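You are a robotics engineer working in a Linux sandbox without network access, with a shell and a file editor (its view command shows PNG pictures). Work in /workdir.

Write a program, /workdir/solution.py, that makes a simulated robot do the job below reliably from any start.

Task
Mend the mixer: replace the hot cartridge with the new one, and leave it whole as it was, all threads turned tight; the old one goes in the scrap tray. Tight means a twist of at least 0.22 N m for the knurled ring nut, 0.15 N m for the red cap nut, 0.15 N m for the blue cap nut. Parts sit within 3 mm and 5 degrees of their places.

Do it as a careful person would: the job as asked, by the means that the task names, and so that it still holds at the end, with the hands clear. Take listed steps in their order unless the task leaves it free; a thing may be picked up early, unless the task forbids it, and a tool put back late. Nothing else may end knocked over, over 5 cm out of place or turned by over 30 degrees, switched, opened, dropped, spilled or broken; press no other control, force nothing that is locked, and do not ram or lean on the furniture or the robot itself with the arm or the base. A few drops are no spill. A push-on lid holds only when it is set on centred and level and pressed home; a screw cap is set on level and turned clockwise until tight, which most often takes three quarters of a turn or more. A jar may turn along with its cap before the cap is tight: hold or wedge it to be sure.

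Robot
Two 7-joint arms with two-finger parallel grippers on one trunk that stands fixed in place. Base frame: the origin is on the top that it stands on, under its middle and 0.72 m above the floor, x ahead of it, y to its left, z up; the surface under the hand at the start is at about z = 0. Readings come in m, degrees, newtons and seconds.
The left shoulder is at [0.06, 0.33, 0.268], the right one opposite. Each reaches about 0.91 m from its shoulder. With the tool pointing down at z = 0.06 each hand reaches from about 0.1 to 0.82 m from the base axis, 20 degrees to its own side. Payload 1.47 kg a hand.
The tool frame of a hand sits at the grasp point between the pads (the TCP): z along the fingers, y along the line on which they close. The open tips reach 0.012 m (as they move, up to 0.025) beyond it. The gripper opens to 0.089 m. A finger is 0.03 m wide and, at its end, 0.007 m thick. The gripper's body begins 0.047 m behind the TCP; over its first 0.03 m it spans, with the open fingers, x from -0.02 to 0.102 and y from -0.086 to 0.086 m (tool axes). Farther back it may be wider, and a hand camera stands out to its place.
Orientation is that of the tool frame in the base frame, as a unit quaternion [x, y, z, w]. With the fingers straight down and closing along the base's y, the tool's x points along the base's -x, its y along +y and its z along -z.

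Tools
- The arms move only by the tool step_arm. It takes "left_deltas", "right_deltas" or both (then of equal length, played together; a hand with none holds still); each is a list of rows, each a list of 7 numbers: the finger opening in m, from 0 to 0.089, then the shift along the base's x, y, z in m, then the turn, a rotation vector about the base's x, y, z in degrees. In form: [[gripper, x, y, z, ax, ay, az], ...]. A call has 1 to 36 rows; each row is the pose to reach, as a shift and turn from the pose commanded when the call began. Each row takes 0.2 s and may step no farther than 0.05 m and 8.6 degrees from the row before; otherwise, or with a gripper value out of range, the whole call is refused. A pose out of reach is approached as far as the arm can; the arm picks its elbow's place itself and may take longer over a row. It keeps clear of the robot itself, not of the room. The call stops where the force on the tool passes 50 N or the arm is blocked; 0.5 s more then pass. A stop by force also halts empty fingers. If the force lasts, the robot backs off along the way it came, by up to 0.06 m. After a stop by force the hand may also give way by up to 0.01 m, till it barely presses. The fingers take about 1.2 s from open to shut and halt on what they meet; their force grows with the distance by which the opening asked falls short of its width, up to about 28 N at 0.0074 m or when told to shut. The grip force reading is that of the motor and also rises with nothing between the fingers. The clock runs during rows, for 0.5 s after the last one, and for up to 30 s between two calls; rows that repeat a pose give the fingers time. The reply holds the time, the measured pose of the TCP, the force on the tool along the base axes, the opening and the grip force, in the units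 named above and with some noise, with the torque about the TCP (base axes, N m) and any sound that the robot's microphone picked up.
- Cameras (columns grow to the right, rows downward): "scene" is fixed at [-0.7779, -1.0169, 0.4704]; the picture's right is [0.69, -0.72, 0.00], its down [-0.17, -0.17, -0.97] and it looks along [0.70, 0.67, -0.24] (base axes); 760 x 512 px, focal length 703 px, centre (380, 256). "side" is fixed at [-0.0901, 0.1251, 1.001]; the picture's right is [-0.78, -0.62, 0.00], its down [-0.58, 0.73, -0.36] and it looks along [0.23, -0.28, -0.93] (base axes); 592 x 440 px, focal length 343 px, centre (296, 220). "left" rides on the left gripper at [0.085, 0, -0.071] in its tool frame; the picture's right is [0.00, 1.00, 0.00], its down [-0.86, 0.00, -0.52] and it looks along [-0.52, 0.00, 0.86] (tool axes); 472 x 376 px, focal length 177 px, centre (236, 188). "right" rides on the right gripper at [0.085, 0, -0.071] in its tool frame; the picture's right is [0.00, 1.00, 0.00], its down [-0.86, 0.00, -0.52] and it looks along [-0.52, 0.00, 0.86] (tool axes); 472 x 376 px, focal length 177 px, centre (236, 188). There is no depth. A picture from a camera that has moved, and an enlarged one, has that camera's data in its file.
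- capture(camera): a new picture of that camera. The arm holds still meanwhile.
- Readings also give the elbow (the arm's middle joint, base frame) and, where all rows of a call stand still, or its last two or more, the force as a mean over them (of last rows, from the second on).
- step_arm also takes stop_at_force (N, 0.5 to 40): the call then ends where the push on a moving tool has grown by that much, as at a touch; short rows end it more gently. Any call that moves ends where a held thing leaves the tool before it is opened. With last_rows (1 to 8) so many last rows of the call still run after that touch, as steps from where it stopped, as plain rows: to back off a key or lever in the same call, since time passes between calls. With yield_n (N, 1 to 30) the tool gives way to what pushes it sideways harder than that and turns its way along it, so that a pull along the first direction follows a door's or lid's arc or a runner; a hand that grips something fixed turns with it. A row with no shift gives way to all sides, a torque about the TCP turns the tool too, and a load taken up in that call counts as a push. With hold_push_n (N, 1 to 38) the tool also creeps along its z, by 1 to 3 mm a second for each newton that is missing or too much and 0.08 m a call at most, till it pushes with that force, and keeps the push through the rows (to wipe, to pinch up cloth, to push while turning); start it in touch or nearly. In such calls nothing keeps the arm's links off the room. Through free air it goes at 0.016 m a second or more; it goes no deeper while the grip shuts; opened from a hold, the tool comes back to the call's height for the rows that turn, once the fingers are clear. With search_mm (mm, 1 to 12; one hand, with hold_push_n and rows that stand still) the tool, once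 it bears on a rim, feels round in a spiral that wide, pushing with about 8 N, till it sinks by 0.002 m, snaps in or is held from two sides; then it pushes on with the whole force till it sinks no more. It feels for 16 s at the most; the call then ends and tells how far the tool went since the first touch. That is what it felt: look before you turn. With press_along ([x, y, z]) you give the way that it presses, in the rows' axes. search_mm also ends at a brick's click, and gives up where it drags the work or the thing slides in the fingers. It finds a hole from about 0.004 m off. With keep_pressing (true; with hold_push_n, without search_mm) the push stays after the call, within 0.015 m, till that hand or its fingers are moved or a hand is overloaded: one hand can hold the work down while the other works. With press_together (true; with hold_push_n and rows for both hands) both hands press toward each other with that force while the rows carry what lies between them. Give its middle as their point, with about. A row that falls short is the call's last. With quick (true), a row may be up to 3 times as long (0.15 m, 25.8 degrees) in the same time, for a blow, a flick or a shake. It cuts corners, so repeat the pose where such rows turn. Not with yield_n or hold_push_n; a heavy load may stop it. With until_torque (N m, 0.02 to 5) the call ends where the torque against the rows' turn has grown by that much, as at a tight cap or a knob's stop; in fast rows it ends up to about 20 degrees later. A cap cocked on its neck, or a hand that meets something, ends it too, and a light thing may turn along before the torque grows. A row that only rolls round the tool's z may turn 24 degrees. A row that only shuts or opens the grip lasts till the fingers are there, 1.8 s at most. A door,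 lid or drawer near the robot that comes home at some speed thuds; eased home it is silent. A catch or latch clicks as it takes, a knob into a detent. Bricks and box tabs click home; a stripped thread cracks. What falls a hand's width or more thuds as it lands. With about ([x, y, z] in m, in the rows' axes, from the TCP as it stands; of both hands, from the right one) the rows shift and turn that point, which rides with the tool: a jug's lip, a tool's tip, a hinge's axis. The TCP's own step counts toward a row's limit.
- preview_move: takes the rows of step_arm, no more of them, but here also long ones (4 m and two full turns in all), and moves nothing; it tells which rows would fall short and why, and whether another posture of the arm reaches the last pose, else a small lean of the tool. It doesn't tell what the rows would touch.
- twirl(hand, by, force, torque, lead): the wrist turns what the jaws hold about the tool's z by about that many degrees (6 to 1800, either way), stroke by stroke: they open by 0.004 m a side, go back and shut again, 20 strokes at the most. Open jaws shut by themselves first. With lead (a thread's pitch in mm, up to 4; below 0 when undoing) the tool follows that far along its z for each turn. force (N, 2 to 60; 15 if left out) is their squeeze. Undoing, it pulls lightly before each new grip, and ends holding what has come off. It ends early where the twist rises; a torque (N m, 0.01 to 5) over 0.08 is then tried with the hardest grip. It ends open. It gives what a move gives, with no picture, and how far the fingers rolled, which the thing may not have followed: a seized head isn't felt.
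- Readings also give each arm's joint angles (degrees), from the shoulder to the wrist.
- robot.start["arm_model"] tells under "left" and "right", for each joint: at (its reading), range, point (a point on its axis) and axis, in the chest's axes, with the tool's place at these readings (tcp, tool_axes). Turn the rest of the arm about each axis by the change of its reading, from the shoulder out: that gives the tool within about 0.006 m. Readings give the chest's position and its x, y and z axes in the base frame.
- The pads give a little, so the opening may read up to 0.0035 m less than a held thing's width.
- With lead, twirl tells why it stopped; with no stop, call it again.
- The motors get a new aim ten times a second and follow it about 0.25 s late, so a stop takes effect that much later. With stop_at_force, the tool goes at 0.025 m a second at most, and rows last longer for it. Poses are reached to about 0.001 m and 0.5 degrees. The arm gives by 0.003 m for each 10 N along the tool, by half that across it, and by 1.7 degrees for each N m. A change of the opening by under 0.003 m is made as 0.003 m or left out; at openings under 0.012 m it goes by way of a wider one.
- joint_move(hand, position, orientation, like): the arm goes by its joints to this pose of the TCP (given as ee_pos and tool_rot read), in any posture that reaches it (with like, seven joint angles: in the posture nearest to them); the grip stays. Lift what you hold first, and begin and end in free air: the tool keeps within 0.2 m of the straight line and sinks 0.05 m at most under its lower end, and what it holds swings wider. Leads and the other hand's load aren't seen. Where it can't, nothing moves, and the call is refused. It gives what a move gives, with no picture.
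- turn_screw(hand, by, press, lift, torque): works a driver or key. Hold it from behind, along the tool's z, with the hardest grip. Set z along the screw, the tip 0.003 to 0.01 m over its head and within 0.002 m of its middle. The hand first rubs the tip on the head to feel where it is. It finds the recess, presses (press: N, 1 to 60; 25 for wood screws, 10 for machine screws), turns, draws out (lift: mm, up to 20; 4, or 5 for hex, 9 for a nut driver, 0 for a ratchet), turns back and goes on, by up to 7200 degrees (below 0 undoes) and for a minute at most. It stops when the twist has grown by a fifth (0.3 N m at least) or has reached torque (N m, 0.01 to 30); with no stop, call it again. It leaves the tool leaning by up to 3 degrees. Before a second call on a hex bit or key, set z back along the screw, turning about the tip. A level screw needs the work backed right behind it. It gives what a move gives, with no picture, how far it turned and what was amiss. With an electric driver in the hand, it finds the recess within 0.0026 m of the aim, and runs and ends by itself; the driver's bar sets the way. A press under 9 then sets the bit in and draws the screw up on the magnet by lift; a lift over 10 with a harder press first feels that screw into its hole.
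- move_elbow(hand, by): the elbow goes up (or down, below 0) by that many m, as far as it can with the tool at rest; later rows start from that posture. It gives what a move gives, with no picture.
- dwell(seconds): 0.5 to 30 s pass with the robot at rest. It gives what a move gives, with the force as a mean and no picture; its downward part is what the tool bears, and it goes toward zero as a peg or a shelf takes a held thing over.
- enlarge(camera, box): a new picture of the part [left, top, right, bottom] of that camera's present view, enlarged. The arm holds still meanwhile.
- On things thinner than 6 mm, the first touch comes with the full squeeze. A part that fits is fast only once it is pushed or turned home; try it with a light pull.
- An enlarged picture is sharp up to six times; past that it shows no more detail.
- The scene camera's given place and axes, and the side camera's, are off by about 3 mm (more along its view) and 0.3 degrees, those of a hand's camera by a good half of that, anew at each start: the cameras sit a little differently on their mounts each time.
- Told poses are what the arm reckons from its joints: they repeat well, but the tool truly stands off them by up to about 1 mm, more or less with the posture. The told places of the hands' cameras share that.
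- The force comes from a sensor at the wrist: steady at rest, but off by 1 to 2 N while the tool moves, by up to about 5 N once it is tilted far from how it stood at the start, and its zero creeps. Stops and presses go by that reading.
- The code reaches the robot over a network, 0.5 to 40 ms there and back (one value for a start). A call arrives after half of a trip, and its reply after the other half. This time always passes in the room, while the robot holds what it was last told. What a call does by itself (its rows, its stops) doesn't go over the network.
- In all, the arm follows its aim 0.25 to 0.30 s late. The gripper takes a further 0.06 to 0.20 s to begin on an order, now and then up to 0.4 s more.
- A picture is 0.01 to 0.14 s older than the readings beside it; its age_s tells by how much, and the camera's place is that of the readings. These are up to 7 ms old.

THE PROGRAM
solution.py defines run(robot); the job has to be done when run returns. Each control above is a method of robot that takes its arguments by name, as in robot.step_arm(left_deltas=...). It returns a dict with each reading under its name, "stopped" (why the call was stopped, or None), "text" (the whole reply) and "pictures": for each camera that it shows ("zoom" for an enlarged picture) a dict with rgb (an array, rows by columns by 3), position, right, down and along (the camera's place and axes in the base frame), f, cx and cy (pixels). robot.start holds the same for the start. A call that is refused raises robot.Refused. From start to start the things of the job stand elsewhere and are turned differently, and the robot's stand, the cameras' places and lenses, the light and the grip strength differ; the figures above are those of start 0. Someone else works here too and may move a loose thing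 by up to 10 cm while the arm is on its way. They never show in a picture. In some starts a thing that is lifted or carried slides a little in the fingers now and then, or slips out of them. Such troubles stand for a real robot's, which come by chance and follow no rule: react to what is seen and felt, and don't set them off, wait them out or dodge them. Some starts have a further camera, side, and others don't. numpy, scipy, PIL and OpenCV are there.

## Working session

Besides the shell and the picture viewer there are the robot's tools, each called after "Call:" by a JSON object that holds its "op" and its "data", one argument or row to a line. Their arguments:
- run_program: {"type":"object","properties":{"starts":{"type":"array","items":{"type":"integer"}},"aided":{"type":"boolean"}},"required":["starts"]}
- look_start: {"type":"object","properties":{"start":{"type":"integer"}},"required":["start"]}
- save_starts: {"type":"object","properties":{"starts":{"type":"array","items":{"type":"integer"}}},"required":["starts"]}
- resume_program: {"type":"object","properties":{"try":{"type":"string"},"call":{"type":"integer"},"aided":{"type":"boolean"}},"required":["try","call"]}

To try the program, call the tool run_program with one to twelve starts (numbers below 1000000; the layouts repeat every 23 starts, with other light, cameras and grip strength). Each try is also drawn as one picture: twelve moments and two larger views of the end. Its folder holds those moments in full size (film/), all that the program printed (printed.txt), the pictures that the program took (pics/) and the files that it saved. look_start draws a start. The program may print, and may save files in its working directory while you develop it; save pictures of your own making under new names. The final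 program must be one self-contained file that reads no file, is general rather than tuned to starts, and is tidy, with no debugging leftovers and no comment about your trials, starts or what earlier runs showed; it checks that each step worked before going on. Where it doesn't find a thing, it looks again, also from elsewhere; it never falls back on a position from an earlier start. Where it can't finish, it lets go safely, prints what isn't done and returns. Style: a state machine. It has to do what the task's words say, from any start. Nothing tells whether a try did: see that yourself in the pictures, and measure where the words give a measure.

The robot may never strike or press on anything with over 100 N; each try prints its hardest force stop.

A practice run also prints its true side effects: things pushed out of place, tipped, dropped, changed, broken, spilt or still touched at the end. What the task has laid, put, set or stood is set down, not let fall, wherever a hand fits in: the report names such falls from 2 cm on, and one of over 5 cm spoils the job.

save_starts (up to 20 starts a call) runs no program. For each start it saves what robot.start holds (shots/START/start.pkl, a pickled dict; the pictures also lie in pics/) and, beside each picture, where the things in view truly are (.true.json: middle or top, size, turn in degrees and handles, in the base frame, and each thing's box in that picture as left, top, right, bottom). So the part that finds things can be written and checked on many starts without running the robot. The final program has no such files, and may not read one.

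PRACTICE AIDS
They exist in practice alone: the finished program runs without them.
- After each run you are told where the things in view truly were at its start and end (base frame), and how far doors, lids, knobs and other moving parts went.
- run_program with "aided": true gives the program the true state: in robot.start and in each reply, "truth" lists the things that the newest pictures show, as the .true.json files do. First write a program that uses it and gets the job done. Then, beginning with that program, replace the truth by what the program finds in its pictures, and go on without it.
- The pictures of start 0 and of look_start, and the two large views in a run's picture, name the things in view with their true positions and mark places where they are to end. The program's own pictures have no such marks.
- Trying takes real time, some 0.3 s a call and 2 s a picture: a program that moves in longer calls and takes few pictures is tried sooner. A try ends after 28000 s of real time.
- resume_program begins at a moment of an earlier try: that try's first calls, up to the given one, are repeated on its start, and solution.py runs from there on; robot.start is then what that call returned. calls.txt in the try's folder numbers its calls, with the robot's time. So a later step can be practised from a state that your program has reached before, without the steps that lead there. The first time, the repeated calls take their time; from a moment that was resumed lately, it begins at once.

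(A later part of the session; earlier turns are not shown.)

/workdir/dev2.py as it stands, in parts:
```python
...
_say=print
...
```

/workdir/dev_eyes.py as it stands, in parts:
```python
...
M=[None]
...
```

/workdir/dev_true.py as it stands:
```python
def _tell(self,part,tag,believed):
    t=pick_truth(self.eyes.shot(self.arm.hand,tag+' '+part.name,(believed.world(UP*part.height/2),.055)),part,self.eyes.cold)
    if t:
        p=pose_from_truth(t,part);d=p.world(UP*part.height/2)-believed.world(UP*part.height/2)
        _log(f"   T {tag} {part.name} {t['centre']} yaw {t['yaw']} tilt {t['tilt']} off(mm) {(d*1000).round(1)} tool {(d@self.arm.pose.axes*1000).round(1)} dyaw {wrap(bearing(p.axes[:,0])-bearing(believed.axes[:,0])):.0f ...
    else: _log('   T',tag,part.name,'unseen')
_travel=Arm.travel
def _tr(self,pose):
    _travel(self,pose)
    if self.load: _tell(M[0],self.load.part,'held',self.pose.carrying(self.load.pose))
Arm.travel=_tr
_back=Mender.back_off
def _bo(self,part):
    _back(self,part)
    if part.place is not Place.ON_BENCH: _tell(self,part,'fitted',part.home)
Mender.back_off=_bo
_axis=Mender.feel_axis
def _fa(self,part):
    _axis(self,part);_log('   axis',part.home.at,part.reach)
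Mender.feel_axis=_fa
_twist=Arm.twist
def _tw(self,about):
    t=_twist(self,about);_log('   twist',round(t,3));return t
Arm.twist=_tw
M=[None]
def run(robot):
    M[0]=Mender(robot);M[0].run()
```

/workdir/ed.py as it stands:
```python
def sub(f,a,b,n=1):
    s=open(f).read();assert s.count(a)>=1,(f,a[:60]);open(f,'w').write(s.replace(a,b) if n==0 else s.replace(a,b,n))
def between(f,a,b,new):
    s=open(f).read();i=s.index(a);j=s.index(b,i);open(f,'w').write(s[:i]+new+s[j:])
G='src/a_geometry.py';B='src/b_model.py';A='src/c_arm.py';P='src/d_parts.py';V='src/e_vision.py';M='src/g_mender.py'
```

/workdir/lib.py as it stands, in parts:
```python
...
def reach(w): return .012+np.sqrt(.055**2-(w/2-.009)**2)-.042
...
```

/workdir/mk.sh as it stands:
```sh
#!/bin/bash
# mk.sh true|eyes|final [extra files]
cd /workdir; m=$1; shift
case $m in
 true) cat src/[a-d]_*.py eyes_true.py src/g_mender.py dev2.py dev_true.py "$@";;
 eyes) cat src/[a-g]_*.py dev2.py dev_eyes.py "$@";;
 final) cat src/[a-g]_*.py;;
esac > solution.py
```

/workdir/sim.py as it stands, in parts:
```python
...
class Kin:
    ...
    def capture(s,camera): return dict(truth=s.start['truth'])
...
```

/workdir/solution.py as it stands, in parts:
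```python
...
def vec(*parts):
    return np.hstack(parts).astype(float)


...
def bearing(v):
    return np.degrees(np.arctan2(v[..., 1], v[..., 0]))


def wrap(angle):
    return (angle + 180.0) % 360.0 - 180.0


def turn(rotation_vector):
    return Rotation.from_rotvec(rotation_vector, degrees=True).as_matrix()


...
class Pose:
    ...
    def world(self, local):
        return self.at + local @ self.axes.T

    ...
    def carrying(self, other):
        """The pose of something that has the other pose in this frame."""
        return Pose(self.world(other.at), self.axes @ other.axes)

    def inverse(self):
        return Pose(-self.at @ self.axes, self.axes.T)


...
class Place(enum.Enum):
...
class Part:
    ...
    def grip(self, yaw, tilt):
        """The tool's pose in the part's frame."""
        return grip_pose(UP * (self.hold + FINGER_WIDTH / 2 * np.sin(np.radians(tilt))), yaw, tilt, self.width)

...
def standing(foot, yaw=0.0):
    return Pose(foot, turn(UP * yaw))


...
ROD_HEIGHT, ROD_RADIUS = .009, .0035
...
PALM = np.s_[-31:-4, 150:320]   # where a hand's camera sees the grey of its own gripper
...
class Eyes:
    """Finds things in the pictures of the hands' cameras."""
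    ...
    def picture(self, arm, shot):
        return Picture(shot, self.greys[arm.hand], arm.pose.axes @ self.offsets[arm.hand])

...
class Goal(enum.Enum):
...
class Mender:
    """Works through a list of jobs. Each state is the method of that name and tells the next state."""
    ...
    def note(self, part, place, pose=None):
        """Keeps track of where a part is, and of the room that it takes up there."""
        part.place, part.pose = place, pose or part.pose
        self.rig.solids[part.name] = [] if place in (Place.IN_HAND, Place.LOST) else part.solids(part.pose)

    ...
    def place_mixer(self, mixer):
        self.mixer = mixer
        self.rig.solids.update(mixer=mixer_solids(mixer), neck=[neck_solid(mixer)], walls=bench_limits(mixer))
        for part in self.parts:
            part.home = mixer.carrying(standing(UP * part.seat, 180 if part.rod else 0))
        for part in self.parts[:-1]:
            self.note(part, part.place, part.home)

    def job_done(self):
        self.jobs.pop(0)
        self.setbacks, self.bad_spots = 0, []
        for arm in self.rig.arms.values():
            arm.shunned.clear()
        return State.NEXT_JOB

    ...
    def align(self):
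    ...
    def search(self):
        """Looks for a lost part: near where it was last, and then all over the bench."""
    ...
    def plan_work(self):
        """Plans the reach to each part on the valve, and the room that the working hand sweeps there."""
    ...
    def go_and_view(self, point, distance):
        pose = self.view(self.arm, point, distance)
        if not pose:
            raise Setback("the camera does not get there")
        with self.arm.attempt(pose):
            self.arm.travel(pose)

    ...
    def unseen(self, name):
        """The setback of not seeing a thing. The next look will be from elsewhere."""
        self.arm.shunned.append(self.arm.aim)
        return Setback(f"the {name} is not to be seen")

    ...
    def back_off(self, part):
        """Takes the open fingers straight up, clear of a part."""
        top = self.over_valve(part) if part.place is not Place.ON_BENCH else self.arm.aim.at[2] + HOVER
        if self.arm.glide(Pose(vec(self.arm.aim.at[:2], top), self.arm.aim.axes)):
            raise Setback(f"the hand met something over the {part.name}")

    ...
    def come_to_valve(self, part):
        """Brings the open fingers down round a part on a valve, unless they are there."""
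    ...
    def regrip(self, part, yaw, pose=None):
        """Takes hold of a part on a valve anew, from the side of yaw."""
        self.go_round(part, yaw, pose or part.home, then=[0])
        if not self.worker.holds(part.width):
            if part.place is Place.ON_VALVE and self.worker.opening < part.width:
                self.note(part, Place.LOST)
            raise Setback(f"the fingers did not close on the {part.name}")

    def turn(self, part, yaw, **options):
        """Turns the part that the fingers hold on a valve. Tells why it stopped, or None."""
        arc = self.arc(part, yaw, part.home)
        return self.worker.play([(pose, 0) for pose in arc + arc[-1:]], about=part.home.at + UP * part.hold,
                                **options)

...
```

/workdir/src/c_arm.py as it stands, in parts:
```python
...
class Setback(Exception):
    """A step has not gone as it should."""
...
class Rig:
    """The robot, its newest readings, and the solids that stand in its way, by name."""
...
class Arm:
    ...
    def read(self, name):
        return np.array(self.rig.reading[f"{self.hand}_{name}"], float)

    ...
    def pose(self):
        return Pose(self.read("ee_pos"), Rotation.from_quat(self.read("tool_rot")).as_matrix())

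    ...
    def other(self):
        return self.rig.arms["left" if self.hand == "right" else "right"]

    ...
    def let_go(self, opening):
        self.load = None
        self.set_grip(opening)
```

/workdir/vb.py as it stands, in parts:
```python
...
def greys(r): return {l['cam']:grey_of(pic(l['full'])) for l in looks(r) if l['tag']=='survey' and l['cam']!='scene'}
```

View /tmp/z.png

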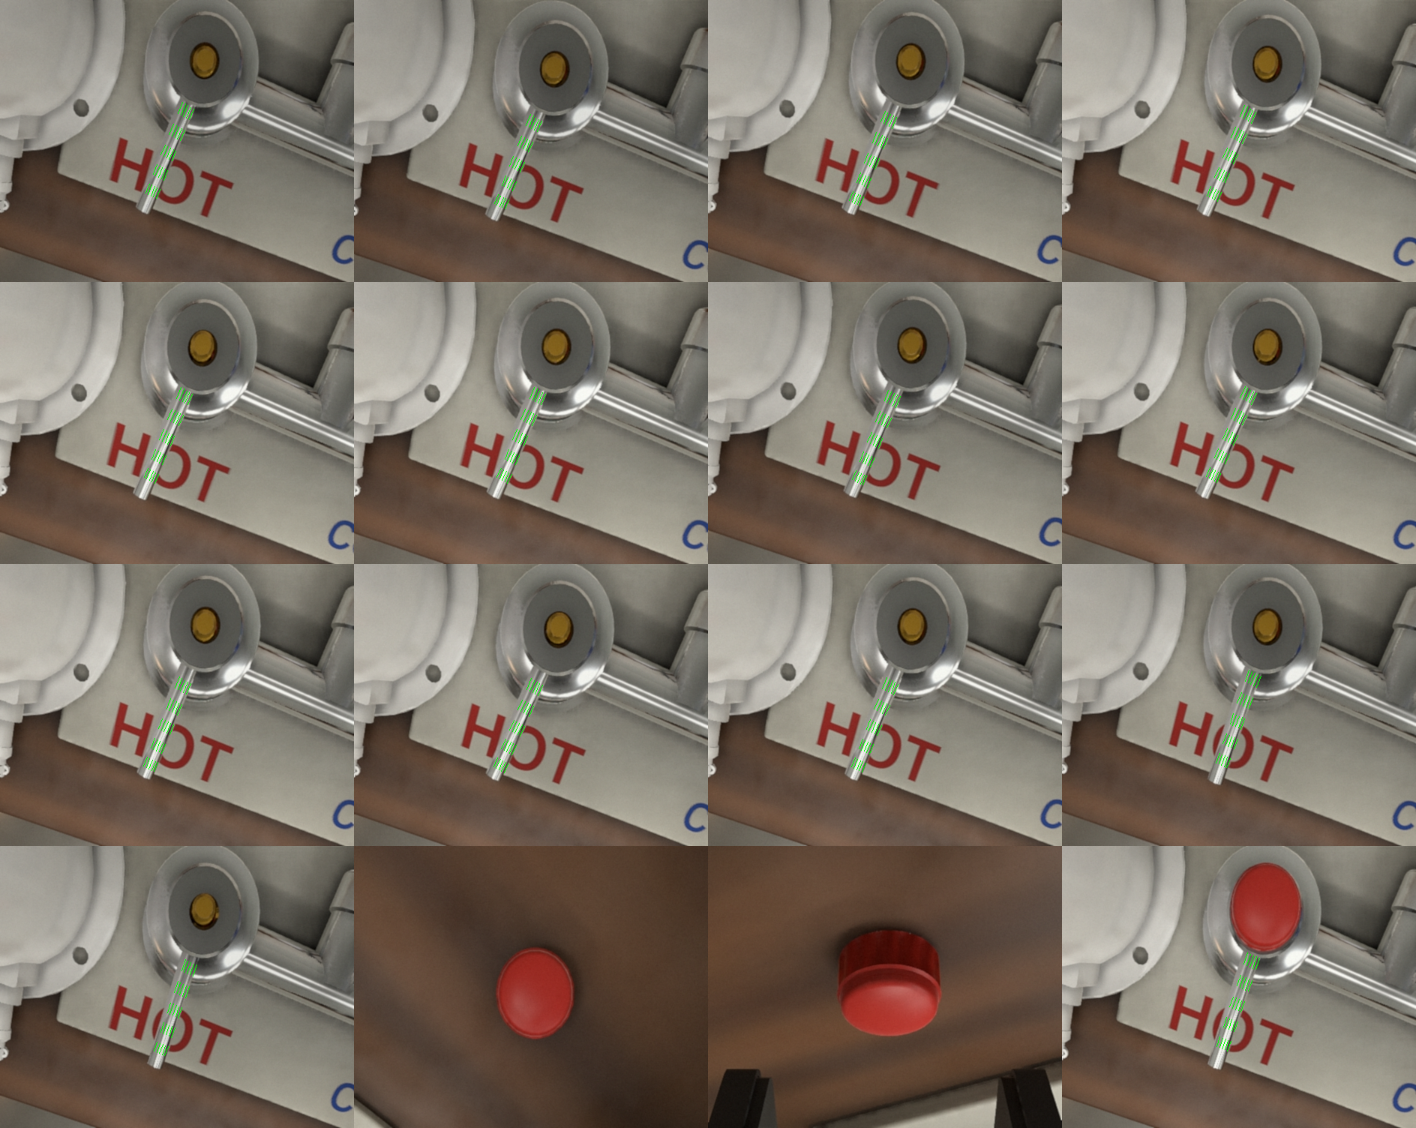

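```bash
cd /workdir && python3 - <<'EOF'
from ed import *
between(M,"    def align(self):","    def search(self):",'''    def align(self):
        """Turns the lever until it is seen to be straight. What one turn fell short by is added to the next."""
        lever, cap, expected = self.part, self.parts[0], None
        for _ in range(5):
            self.go_and_view(lever.home.world(vec(lever.rod / 3, 0, ROD_HEIGHT)), .2)
            yaw = self.eyes.rod_yaw(lever, self.worker)
            if yaw is None:
                raise self.unseen("rod of the lever")
            askew = wrap(yaw - bearing(lever.home.axes[:, 0]))
            if abs(askew) < (3.5 if cap.place in (Place.SCREWED, Place.ON_VALVE) else 2):
                return self.job_done()
            if cap.place is Place.SCREWED:
                self.note(cap, Place.ON_VALVE)
                self.jobs.append((Goal.FITTED, cap))
            shortfall = 0 if expected is None else askew - expected
            swing = np.clip(askew + shortfall, -20, 20)
            expected = askew - swing
            self.come_to_valve(lever)
            self.regrip(lever, lever.reach.middle + swing / 2)
            self.turn(lever, lever.reach.middle - swing / 2)
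            self.worker.let_go(lever.ease)
            self.back_off(lever)
        raise Setback("the lever does not stay straight")

''')
EOF
cat > dev_al2.py <<'EOF'
def run(robot):
    m=M[0]=Mender(robot);arm=m.worker;e=m.eyes;lever=m.parts[1];arm.other.stowed=True;arm.stowed=False
    def tell(tag):
        r=robot.capture(camera='right')
        t=[t for t in r['truth'] if t['name']=='tap lever' and t['centre'][1]>.2]
        _say(tag,'hand yaw %.1f'%(bearing(arm.pose.axes[:,1])+90),[(x['centre'],x['yaw'],x['tilt']) for x in t])
        return r
    tilt=round(np.degrees(np.arccos(-arm.pose.axes[2,2]))/3)*3;yaw=bearing(arm.pose.axes[:,1])+90
    at=arm.pose.carrying(lever.grip(yaw,tilt).inverse()).at
    m.place_mixer(standing(vec(at[:2],0)));m.plan_work();arm.grip=lever.ease+.004
    m.note(m.parts[0],Place.ON_BENCH,standing(vec(.3,0,0)))
    m.back_off(lever)
    m.go_and_view(lever.home.world(vec(lever.rod / 3, 0, ROD_HEIGHT)), .2)
    shot=tell('view')['pictures']['right']
    e.greys['right']=np.median(shot['rgb'][PALM],axis=(0,1));e.overviews['right']=e.picture(arm,shot),arm.pose
    ry=Eyes.rod_yaw
    def rod_yaw(s,l,a):
        y=ry(s,l,a);tell('seen %.1f'%wrap(y-180));return y
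    Eyes.rod_yaw=rod_yaw
    m.jobs=[(Goal.ALIGNED,lever)]
    _say(m.align(),m.jobs)
EOF
./mk.sh eyes dev_al2.py && python3 -c "import ast;ast.parse(open('solution.py').read())" && sed -n 1,200p src/c_arm.py
```

```text
# ------------------------------------------------------------------------------ the arms' moves

WIDE_OPEN = 0.089
MAX_ROWS = 36
ROW_TURN = 8.4
FINGER_ROOM, PALM_ROOM, LINK_ROOM, BODY_ROOM = .001, .005, .02, .021
TRAVEL_ROOM, AMPLE_SLACK = .018, .012
JOINT_PLAY = 1.0
TUCKED = vec(-45, 0, 125, 0, 100)       # joints 2 to 6, with the hand drawn in and up
MOST_PUSH, SIDE_GIVE = 36.0, .00025     # N; m for each N


class Setback(Exception):
    """A step has not gone as it should."""


class Declined(Setback):
    """The robot has refused a call."""


class Slipped(Setback):
    """What the hand held has left it."""


class Rig:
    """The robot, its newest readings, and the solids that stand in its way, by name."""

    def __init__(self, robot):
        self.robot, self.reading = robot, robot.start
        self.solids = {"table": [Block([(vec(0, 0, 0), UP)])], "robot's feet": FEET}
        self.arms = {hand: Arm(self, hand) for hand in SIDE}
        self.dice = np.random.default_rng(0)

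    def things(self, *left_out):
        return [solid for name, solids in self.solids.items() if name not in left_out for solid in solids]

    @contextmanager
    def without(self, name):
        """Lets plans be made as if a thing were not there."""
        solids = self.solids.pop(name)
        yield
        self.solids[name] = solids

    def call(self, control, **arguments):
        try:
            return getattr(self.robot, control)(**arguments)
        except self.robot.Refused as refusal:
            raise Declined(f"{control} was refused: {refusal}") from refusal

    def move(self, control, **arguments):
        self.reading = self.call(control, **arguments)
        return self.reading["stopped"]


class Arm:
    def __init__(self, rig, hand):
        self.rig, self.hand = rig, hand
        self.grip = WIDE_OPEN
        self.load = None
        self.stowed = False
        self.shunned = []       # poses that it has failed to get to
        self.aim = self.pose    # the pose last commanded, from which rows count

    def read(self, name):
        return np.array(self.rig.reading[f"{self.hand}_{name}"], float)

    @property
    def pose(self):
        return Pose(self.read("ee_pos"), Rotation.from_quat(self.read("tool_rot")).as_matrix())

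    @property
    def posture(self):
        return self.read("joint angles")

    @property
    def opening(self):
        return float(np.clip(self.read("opening"), 0, WIDE_OPEN))

    @property
    def force(self):
        return self.read("ft_force")

    @property
    def other(self):
        return self.rig.arms["left" if self.hand == "right" else "right"]

    def twist(self, about):
        """The torque on the tool about the upright line through a point."""
        return self.read("moment")[2] + np.cross(self.pose.at - about, self.force)[2]

    def balls(self):
        frames = link_frames(self.hand, self.posture)
        tool = np.vstack([finger_balls(self.opening), palm_balls(self.opening)])
        return np.vstack([arm_balls(self.hand, frames, LINK_BALLS)[0], placed(tool, *frames[-1])[0][::3]])

    # Planning

    def obstacles(self, ignore, room):
        """The things on the bench and the robot's body, with the other arm unless that will make way."""
        other = self.other.balls()[:None if room or self.other.stowed else 2]
        return self.rig.things(*ignore), TRUNK + [Balls(other)]

    def hand_slack(self, at, axes, opening, ignore=(), room=0.0):
        """How much more room than it needs the hand has in each pose: below 0 it is too near."""
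        things, body = self.obstacles(ignore, room)
        tips = finger_balls(opening)
        if self.load and room:
            tips = np.vstack([tips, self.load.part.balls(self.load.pose)])
        fingers, palm = placed(tips, at, axes), placed(palm_balls(opening), at, axes)
        return np.min([gap(fingers, things) - max(FINGER_ROOM, room), gap(palm, things) - max(PALM_ROOM, room),
                       gap(np.hstack([fingers[:, ::3], palm]), body) - BODY_ROOM - room / 2], axis=0)

    def link_slack(self, postures, opening, ignore=(), room=0.0):
        """The same for the links of the arm in each posture."""
        things, body = self.obstacles(ignore, room)
        frames = link_frames(self.hand, postures)
        links, own = arm_balls(self.hand, frames, (2, 3, 4, 5)), arm_balls(self.hand, frames, (0, 1))
        outer = np.hstack([placed(palm_balls(opening), *frames[-1]), links[:, -8:]])
        folded = length(outer[:, :, None, :3] - own[:, None, :, :3]) - outer[:, :, None, 3] - own[:, None, :, 3]
        return np.min([gap(links, things) - LINK_ROOM, gap(links, body) - BODY_ROOM - room / 2,
                       folded.min(axis=(1, 2)) - BODY_ROOM], axis=0)

    def slack(self, postures, opening, room=0.0):
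        return np.minimum(self.hand_slack(*link_frames(self.hand, postures)[-1], opening, room=room),
                          self.link_slack(postures, opening, room=room))

    def slack_along(self, ways, opening, ignore=(), room=0.0):
        """The least slack on each of several ways (lists of poses), and the posture at each one's start.

        Joints need some play too, a degree of which counts as a millimetre.
        """
        slack, postures = np.ones(len(ways)), np.zeros((len(ways), 7))
        for check_links in (False, True):
            for step in reversed(range(len(ways[0]))):
                left = np.flatnonzero(slack >= 0)
                poses = [ways[k][step] for k in left]
                if not poses:
                    break
                if check_links:
                    postures[left], reached = solve_postures(self.hand, poses)
                    play = np.minimum(postures[left] - JOINT_LOW, JOINT_HIGH - postures[left]).min(axis=1)
                    found = np.minimum(np.where(reached, (play - JOINT_PLAY) / 1000, -1),
                                       self.link_slack(postures[left], opening, ignore, room))
                else:
                    found = self.hand_slack(*stacked(poses), opening, ignore, room)
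                slack[left] = np.minimum(slack[left], found)
        return slack, postures

    def easiest(self, ways, opening, costs=0.0, roomy=False):
        """The number of the way that has ample room and is quickest to get to, or None.

        With roomy, a way has to start where there is room to travel.
        """
        slack, postures = self.slack_along(ways, opening)
        slack[[any(way[-1].apart(pose) < .015 for pose in self.shunned) for way in ways]] = -1
        if roomy and slack.max() >= 0:
            slack[slack >= 0] = np.minimum(slack[slack >= 0], self.slack(postures[slack >= 0], opening, TRAVEL_ROOM))
        effort = length(postures - self.posture) / 30000 + costs
        merit = np.where(slack >= 0, np.minimum(slack, AMPLE_SLACK) - effort, -np.inf)
        return int(np.argmax(merit)) if slack.max() >= 0 else None

    def route(self, goal):
        """Postures that lead to the goal, clear of everything. A load is kept as low as it can be."""
        ends = link_frames(self.hand, np.array([self.posture, goal]))[-1][0]
        for headroom in (.025, .08, 1) if self.load else (1,):
            way = self.route_under(ends[:, 2].max() + headroom, goal)
            if way:
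                return way
        raise Setback(f"the {self.hand} arm finds no clear way")

    def route_under(self, ceiling, goal):
        start, dice = self.posture, self.rig.dice
        least = min(0, *self.slack(np.array([start, goal]), self.opening, room=TRAVEL_ROOM)) - .002

        def low(postures):
            return link_frames(self.hand, postures)[-1][0][:, 2] < ceiling

        def clear(a, b):
            steps = np.linspace(a, b, int(np.abs(a - b).max() / 2.5) + 2)
            return low(steps).all() and self.slack(steps, self.opening, room=TRAVEL_ROOM).min() >= least

        if clear(start, goal):
            return [goal]
        from_start, from_goal = [], []
        for spread, tuck in ((6, 0), (10, 0), (14, 0), (6, .5), (3, 1), (20, 0), (30, .3), (45, 0)):
            vias = start + (goal - start) * dice.uniform(0, 1, (1500, 1))
            vias[:, 1:6] += (TUCKED - vias[:, 1:6]) * tuck
            vias = np.clip(vias + dice.normal(0, spread, vias.shape), JOINT_LOW, JOINT_HIGH)
            vias = vias[low(vias)][:200]
            vias = vias[self.slack(vias, self.opening, room=1.5 * TRAVEL_ROOM) >= 0] if len(vias) else []
            for via in sorted(vias, key=lambda v: length(v - start) + length(v - goal))[:15]:
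                out, back = clear(start, via), clear(via, goal)
                if out and back:
                    return [via, goal]
                for other in (from_goal if out else from_start if back else [])[-4:]:
                    if clear(via, other):
                        return [via, other, goal] if out else [other, via, goal]
                if out or back:
                    (from_start if out else from_goal).append(via)
        return None
```

Call:
{"op": "resume_program", "data": {
  "try": "053_start195",
  "call": 403,
  "aided": true
}}

```text
start 195: the program ran to its end; ended at 955 s after 46 calls; force stops 0; side effects: none; picture: runs/064_start195/film.png
truly, at the start (base frame, m): new cartridge middle [0.24, 0.289, 0.039], turned 108.0 degrees; chrome shroud middle [0.065, 0.225, 0.062], turned -90.0 degrees; tap lever middle [0.043, 0.225, 0.089], turned -90.0 degrees; chrome shroud middle [0.065, 0.075, 0.062], turned -90.0 degrees; tap lever middle [0.043, 0.075, 0.089], turned -90.0 degrees; red cap nut middle [0.065, 0.225, 0.106], turned -90.0 degrees; blue cap nut middle [0.065, 0.075, 0.106], turned -90.0 degrees; scrap top [0.235, -0.15, 0.004], turned -90.0 degrees; leaflet middle [0.414, 0.142, 0.133], turned -88.0 degrees; scrap tray middle [0.235, -0.15, 0.015], turned -90.0 degrees
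truly, at the end (base frame, m): new cartridge middle [0.065, 0.225, 0.069], turned 94.0 degrees; chrome shroud middle [0.066, 0.226, 0.062], turned -161.0 degrees; tap lever middle [0.043, 0.225, 0.089], turned -89.0 degrees; chrome shroud middle [0.065, 0.075, 0.062], turned -90.0 degrees; tap lever middle [0.043, 0.075, 0.089], turned -90.0 degrees; red cap nut middle [0.2, 0.22, 0.008], turned -56.0 degrees; blue cap nut middle [0.065, 0.075, 0.106], turned -90.0 degrees; hot cartridge middle [0.242, -0.154, 0.014], turned -150.0 degrees; scrap top [0.235, -0.15, 0.004], turned -90.0 degrees
view hand yaw 20.3 [([0.044, 0.231, 0.089], -103.0, 0)]
seen -14.0 hand yaw 20.0 [([0.044, 0.231, 0.089], -103.0, 0)]
seen -6.0 hand yaw 20.3 [([0.043, 0.228, 0.089], -96.0, 0)]
seen 5.7 hand yaw 19.8 [([0.043, 0.222, 0.089], -84.0, 0)]
seen -0.2 hand yaw 20.4 [([0.043, 0.225, 0.089], -89.0, 0)]
State.NEXT_JOB []
```

```bash
cd /workdir && python3 - <<'EOF'
s=open('dev_al2.py').read()
s=s.replace("    m.jobs=[(Goal","""    mv=Rig.move
    def move(a,c,**k):
        r=mv(a,c,**k);tell('  '+c+' '+str(arm.pose.at)+' o=%.4f'%arm.opening);return r
    Rig.move=move
    m.jobs=[(Goal""")
open('dev_al3.py','w').write(s)
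EOF
./mk.sh eyes dev_al3.py
```

```text
(no output)
```

Call:
{"op": "resume_program", "data": {
  "try": "053_start195",
  "call": 403,
  "aided": true
}}

```text
start 195: the program ran to its end; ended at 957 s after 79 calls; force stops 0; side effects: none; picture: runs/065_start195/film.png
truly, at the start (base frame, m): new cartridge middle [0.24, 0.289, 0.039], turned 108.0 degrees; chrome shroud middle [0.065, 0.225, 0.062], turned -90.0 degrees; tap lever middle [0.043, 0.225, 0.089], turned -90.0 degrees; chrome shroud middle [0.065, 0.075, 0.062], turned -90.0 degrees; tap lever middle [0.043, 0.075, 0.089], turned -90.0 degrees; red cap nut middle [0.065, 0.225, 0.106], turned -90.0 degrees; blue cap nut middle [0.065, 0.075, 0.106], turned -90.0 degrees; scrap top [0.235, -0.15, 0.004], turned -90.0 degrees; leaflet middle [0.414, 0.142, 0.133], turned -88.0 degrees; scrap tray middle [0.235, -0.15, 0.015], turned -90.0 degrees
truly, at the end (base frame, m): new cartridge middle [0.065, 0.225, 0.069], turned 94.0 degrees; chrome shroud middle [0.066, 0.226, 0.062], turned -161.0 degrees; tap lever middle [0.043, 0.225, 0.089], turned -90.0 degrees; chrome shroud middle [0.065, 0.075, 0.062], turned -90.0 degrees; tap lever middle [0.043, 0.075, 0.089], turned -90.0 degrees; red cap nut middle [0.2, 0.22, 0.008], turned -56.0 degrees; blue cap nut middle [0.065, 0.075, 0.106], turned -90.0 degrees; hot cartridge middle [0.242, -0.154, 0.014], turned -150.0 degrees; scrap top [0.235, -0.15, 0.004], turned -90.0 degrees
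, -96.0, 0)]
  joint_move [0.0876 0.1775 0.1549] o=0.0371 hand yaw -9.4 [([0.043, 0.228, 0.089], -96.0, 0)]
  joint_move [-0.033   0.1954  0.2179] o=0.0371 hand yaw 20.0 [([0.043, 0.228, 0.089], -96.0, 0)]
seen -6.6 hand yaw 20.0 [([0.043, 0.228, 0.089], -96.0, 0)]
  step_arm [-0.0338  0.1955  0.2178] o=0.0410 hand yaw 20.0 [([0.043, 0.228, 0.089], -96.0, 0)]
  joint_move [-0.0388  0.1579  0.134 ] o=0.0410 hand yaw -6.0 [([0.043, 0.228, 0.089], -96.0, 0)]
  joint_move [0.0658 0.1892 0.1651] o=0.0410 hand yaw -22.9 [([0.043, 0.228, 0.089], -96.0, 0)]
  joint_move [0.0742 0.2197 0.1576] o=0.0410 hand yaw -35.1 [([0.043, 0.228, 0.089], -96.0, 0)]
  step_arm [0.0737 0.2189 0.1116] o=0.0410 hand yaw -35.1 [([0.043, 0.228, 0.089], -96.0, 0)]
  step_arm [0.0728 0.2176 0.1119] o=0.0277 hand yaw -41.7 [([0.043, 0.227, 0.089], -96.0, 0)]
  step_arm [0.0742 0.2197 0.1123] o=0.0277 hand yaw -28.4 [([0.043, 0.222, 0.089], -83.0, 0)]
  step_arm [0.0742 0.2197 0.1122] o=0.0367 hand yaw -28.4 [([0.043, 0.222, 0.089], -83.0, 0)]
  step_arm [0.0742 0.2197 0.1574] o=0.0367 hand yaw -28.4 [([0.043, 0.222, 0.089], -83.0, 0)]
  joint_move [0.1608 0.2053 0.1539] o=0.0367 hand yaw -19.2 [([0.043, 0.222, 0.089], -83.0, 0)]
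  joint_move [0.0156 0.1553 0.1638] o=0.0367 hand yaw 11.3 [([0.043, 0.222, 0.089], -83.0, 0)]
  joint_move [-0.0335  0.1956  0.2184] o=0.0367 hand yaw 20.1 [([0.043, 0.222, 0.089], -83.0, 0)]
seen 7.4 hand yaw 20.1 [([0.043, 0.222, 0.089], -83.0, 0)]
  step_arm [-0.0333  0.1957  0.2183] o=0.0407 hand yaw 20.1 [([0.043, 0.222, 0.089], -83.0, 0)]
  joint_move [0.0577 0.169  0.1684] o=0.0407 hand yaw -10.0 [([0.043, 0.222, 0.089], -83.0, 0)]
  joint_move [0.0737 0.2194 0.1579] o=0.0407 hand yaw -35.2 [([0.043, 0.222, 0.089], -83.0, 0)]
  step_arm [0.0731 0.2193 0.1116] o=0.0407 hand yaw -35.1 [([0.043, 0.222, 0.089], -83.0, 0)]
  step_arm [0.0732 0.2194 0.1119] o=0.0277 hand yaw -30.8 [([0.043, 0.221, 0.089], -82.0, 0)]
  step_arm [0.0724 0.2189 0.112 ] o=0.0277 hand yaw -39.1 [([0.043, 0.225, 0.089], -90.0, 0)]
  step_arm [0.0724 0.2189 0.1119] o=0.0371 hand yaw -39.1 [([0.043, 0.225, 0.089], -90.0, 0)]
  step_arm [0.073  0.2185 0.1579] o=0.0371 hand yaw -39.1 [([0.043, 0.225, 0.089], -90.0, 0)]
  joint_move [0.067  0.1794 0.1779] o=0.0371 hand yaw -10.5 [([0.043, 0.225, 0.089], -90.0, 0)]
  joint_move [-0.033   0.1958  0.2179] o=0.0371 hand yaw 19.8 [([0.043, 0.225, 0.089], -90.0, 0)]
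seen -0.9 hand yaw 19.8 [([0.043, 0.225, 0.089], -90.0, 0)]
State.NEXT_JOB []
```

```bash
cd /workdir && head -16 runs/065_start195/printed.txt | cut -c1-140
```

```text
view hand yaw 20.3 [([0.044, 0.231, 0.089], -103.0, 0)]
  joint_move [-0.0342  0.1959  0.2182] o=0.0410 hand yaw 20.1 [([0.044, 0.231, 0.089], -103.0, 0)]
seen -14.6 hand yaw 20.1 [([0.044, 0.231, 0.089], -103.0, 0)]
  step_arm [-0.0341  0.1959  0.2182] o=0.0410 hand yaw 20.0 [([0.044, 0.231, 0.089], -103.0, 0)]
  joint_move [0.0549 0.1861 0.167 ] o=0.0410 hand yaw -15.4 [([0.044, 0.231, 0.089], -103.0, 0)]
  joint_move [0.0737 0.2189 0.1578] o=0.0410 hand yaw -34.9 [([0.044, 0.231, 0.089], -103.0, 0)]
  step_arm [0.0739 0.2191 0.1114] o=0.0410 hand yaw -34.9 [([0.044, 0.231, 0.089], -103.0, 0)]
  step_arm [0.0732 0.2177 0.1117] o=0.0266 hand yaw -42.5 [([0.044, 0.23, 0.089], -104.0, 0)]
  step_arm [0.0749 0.2201 0.1116] o=0.0259 hand yaw -27.9 [([0.043, 0.228, 0.089], -96.0, 0)]
  step_arm [0.0749 0.2201 0.1115] o=0.0371 hand yaw -27.9 [([0.043, 0.228, 0.089], -96.0, 0)]
  step_arm [0.075  0.2191 0.1571] o=0.0371 hand yaw -27.9 [([0.043, 0.228, 0.089], -96.0, 0)]
  joint_move [0.0876 0.1775 0.1549] o=0.0371 hand yaw -9.4 [([0.043, 0.228, 0.089], -96.0, 0)]
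  joint_move [-0.033   0.1954  0.2179] o=0.0371 hand yaw 20.0 [([0.043, 0.228, 0.089], -96.0, 0)]
seen -6.6 hand yaw 20.0 [([0.043, 0.228, 0.089], -96.0, 0)]
  step_arm [-0.0338  0.1955  0.2178] o=0.0410 hand yaw 20.0 [([0.043, 0.228, 0.089], -96.0, 0)]
  joint_move [-0.0388  0.1579  0.134 ] o=0.0410 hand yaw -6.0 [([0.043, 0.228, 0.089], -96.0, 0)]
```

```bash
cd /workdir && ./mk.sh final && python3 -c "import ast;ast.parse(open('solution.py').read())" && awk 'length>120' solution.py | wc -l && cp solution.py backup/final_066.py && rm -rf backup/src_066 && cp -r src backup/src_066
```

```text
0
```

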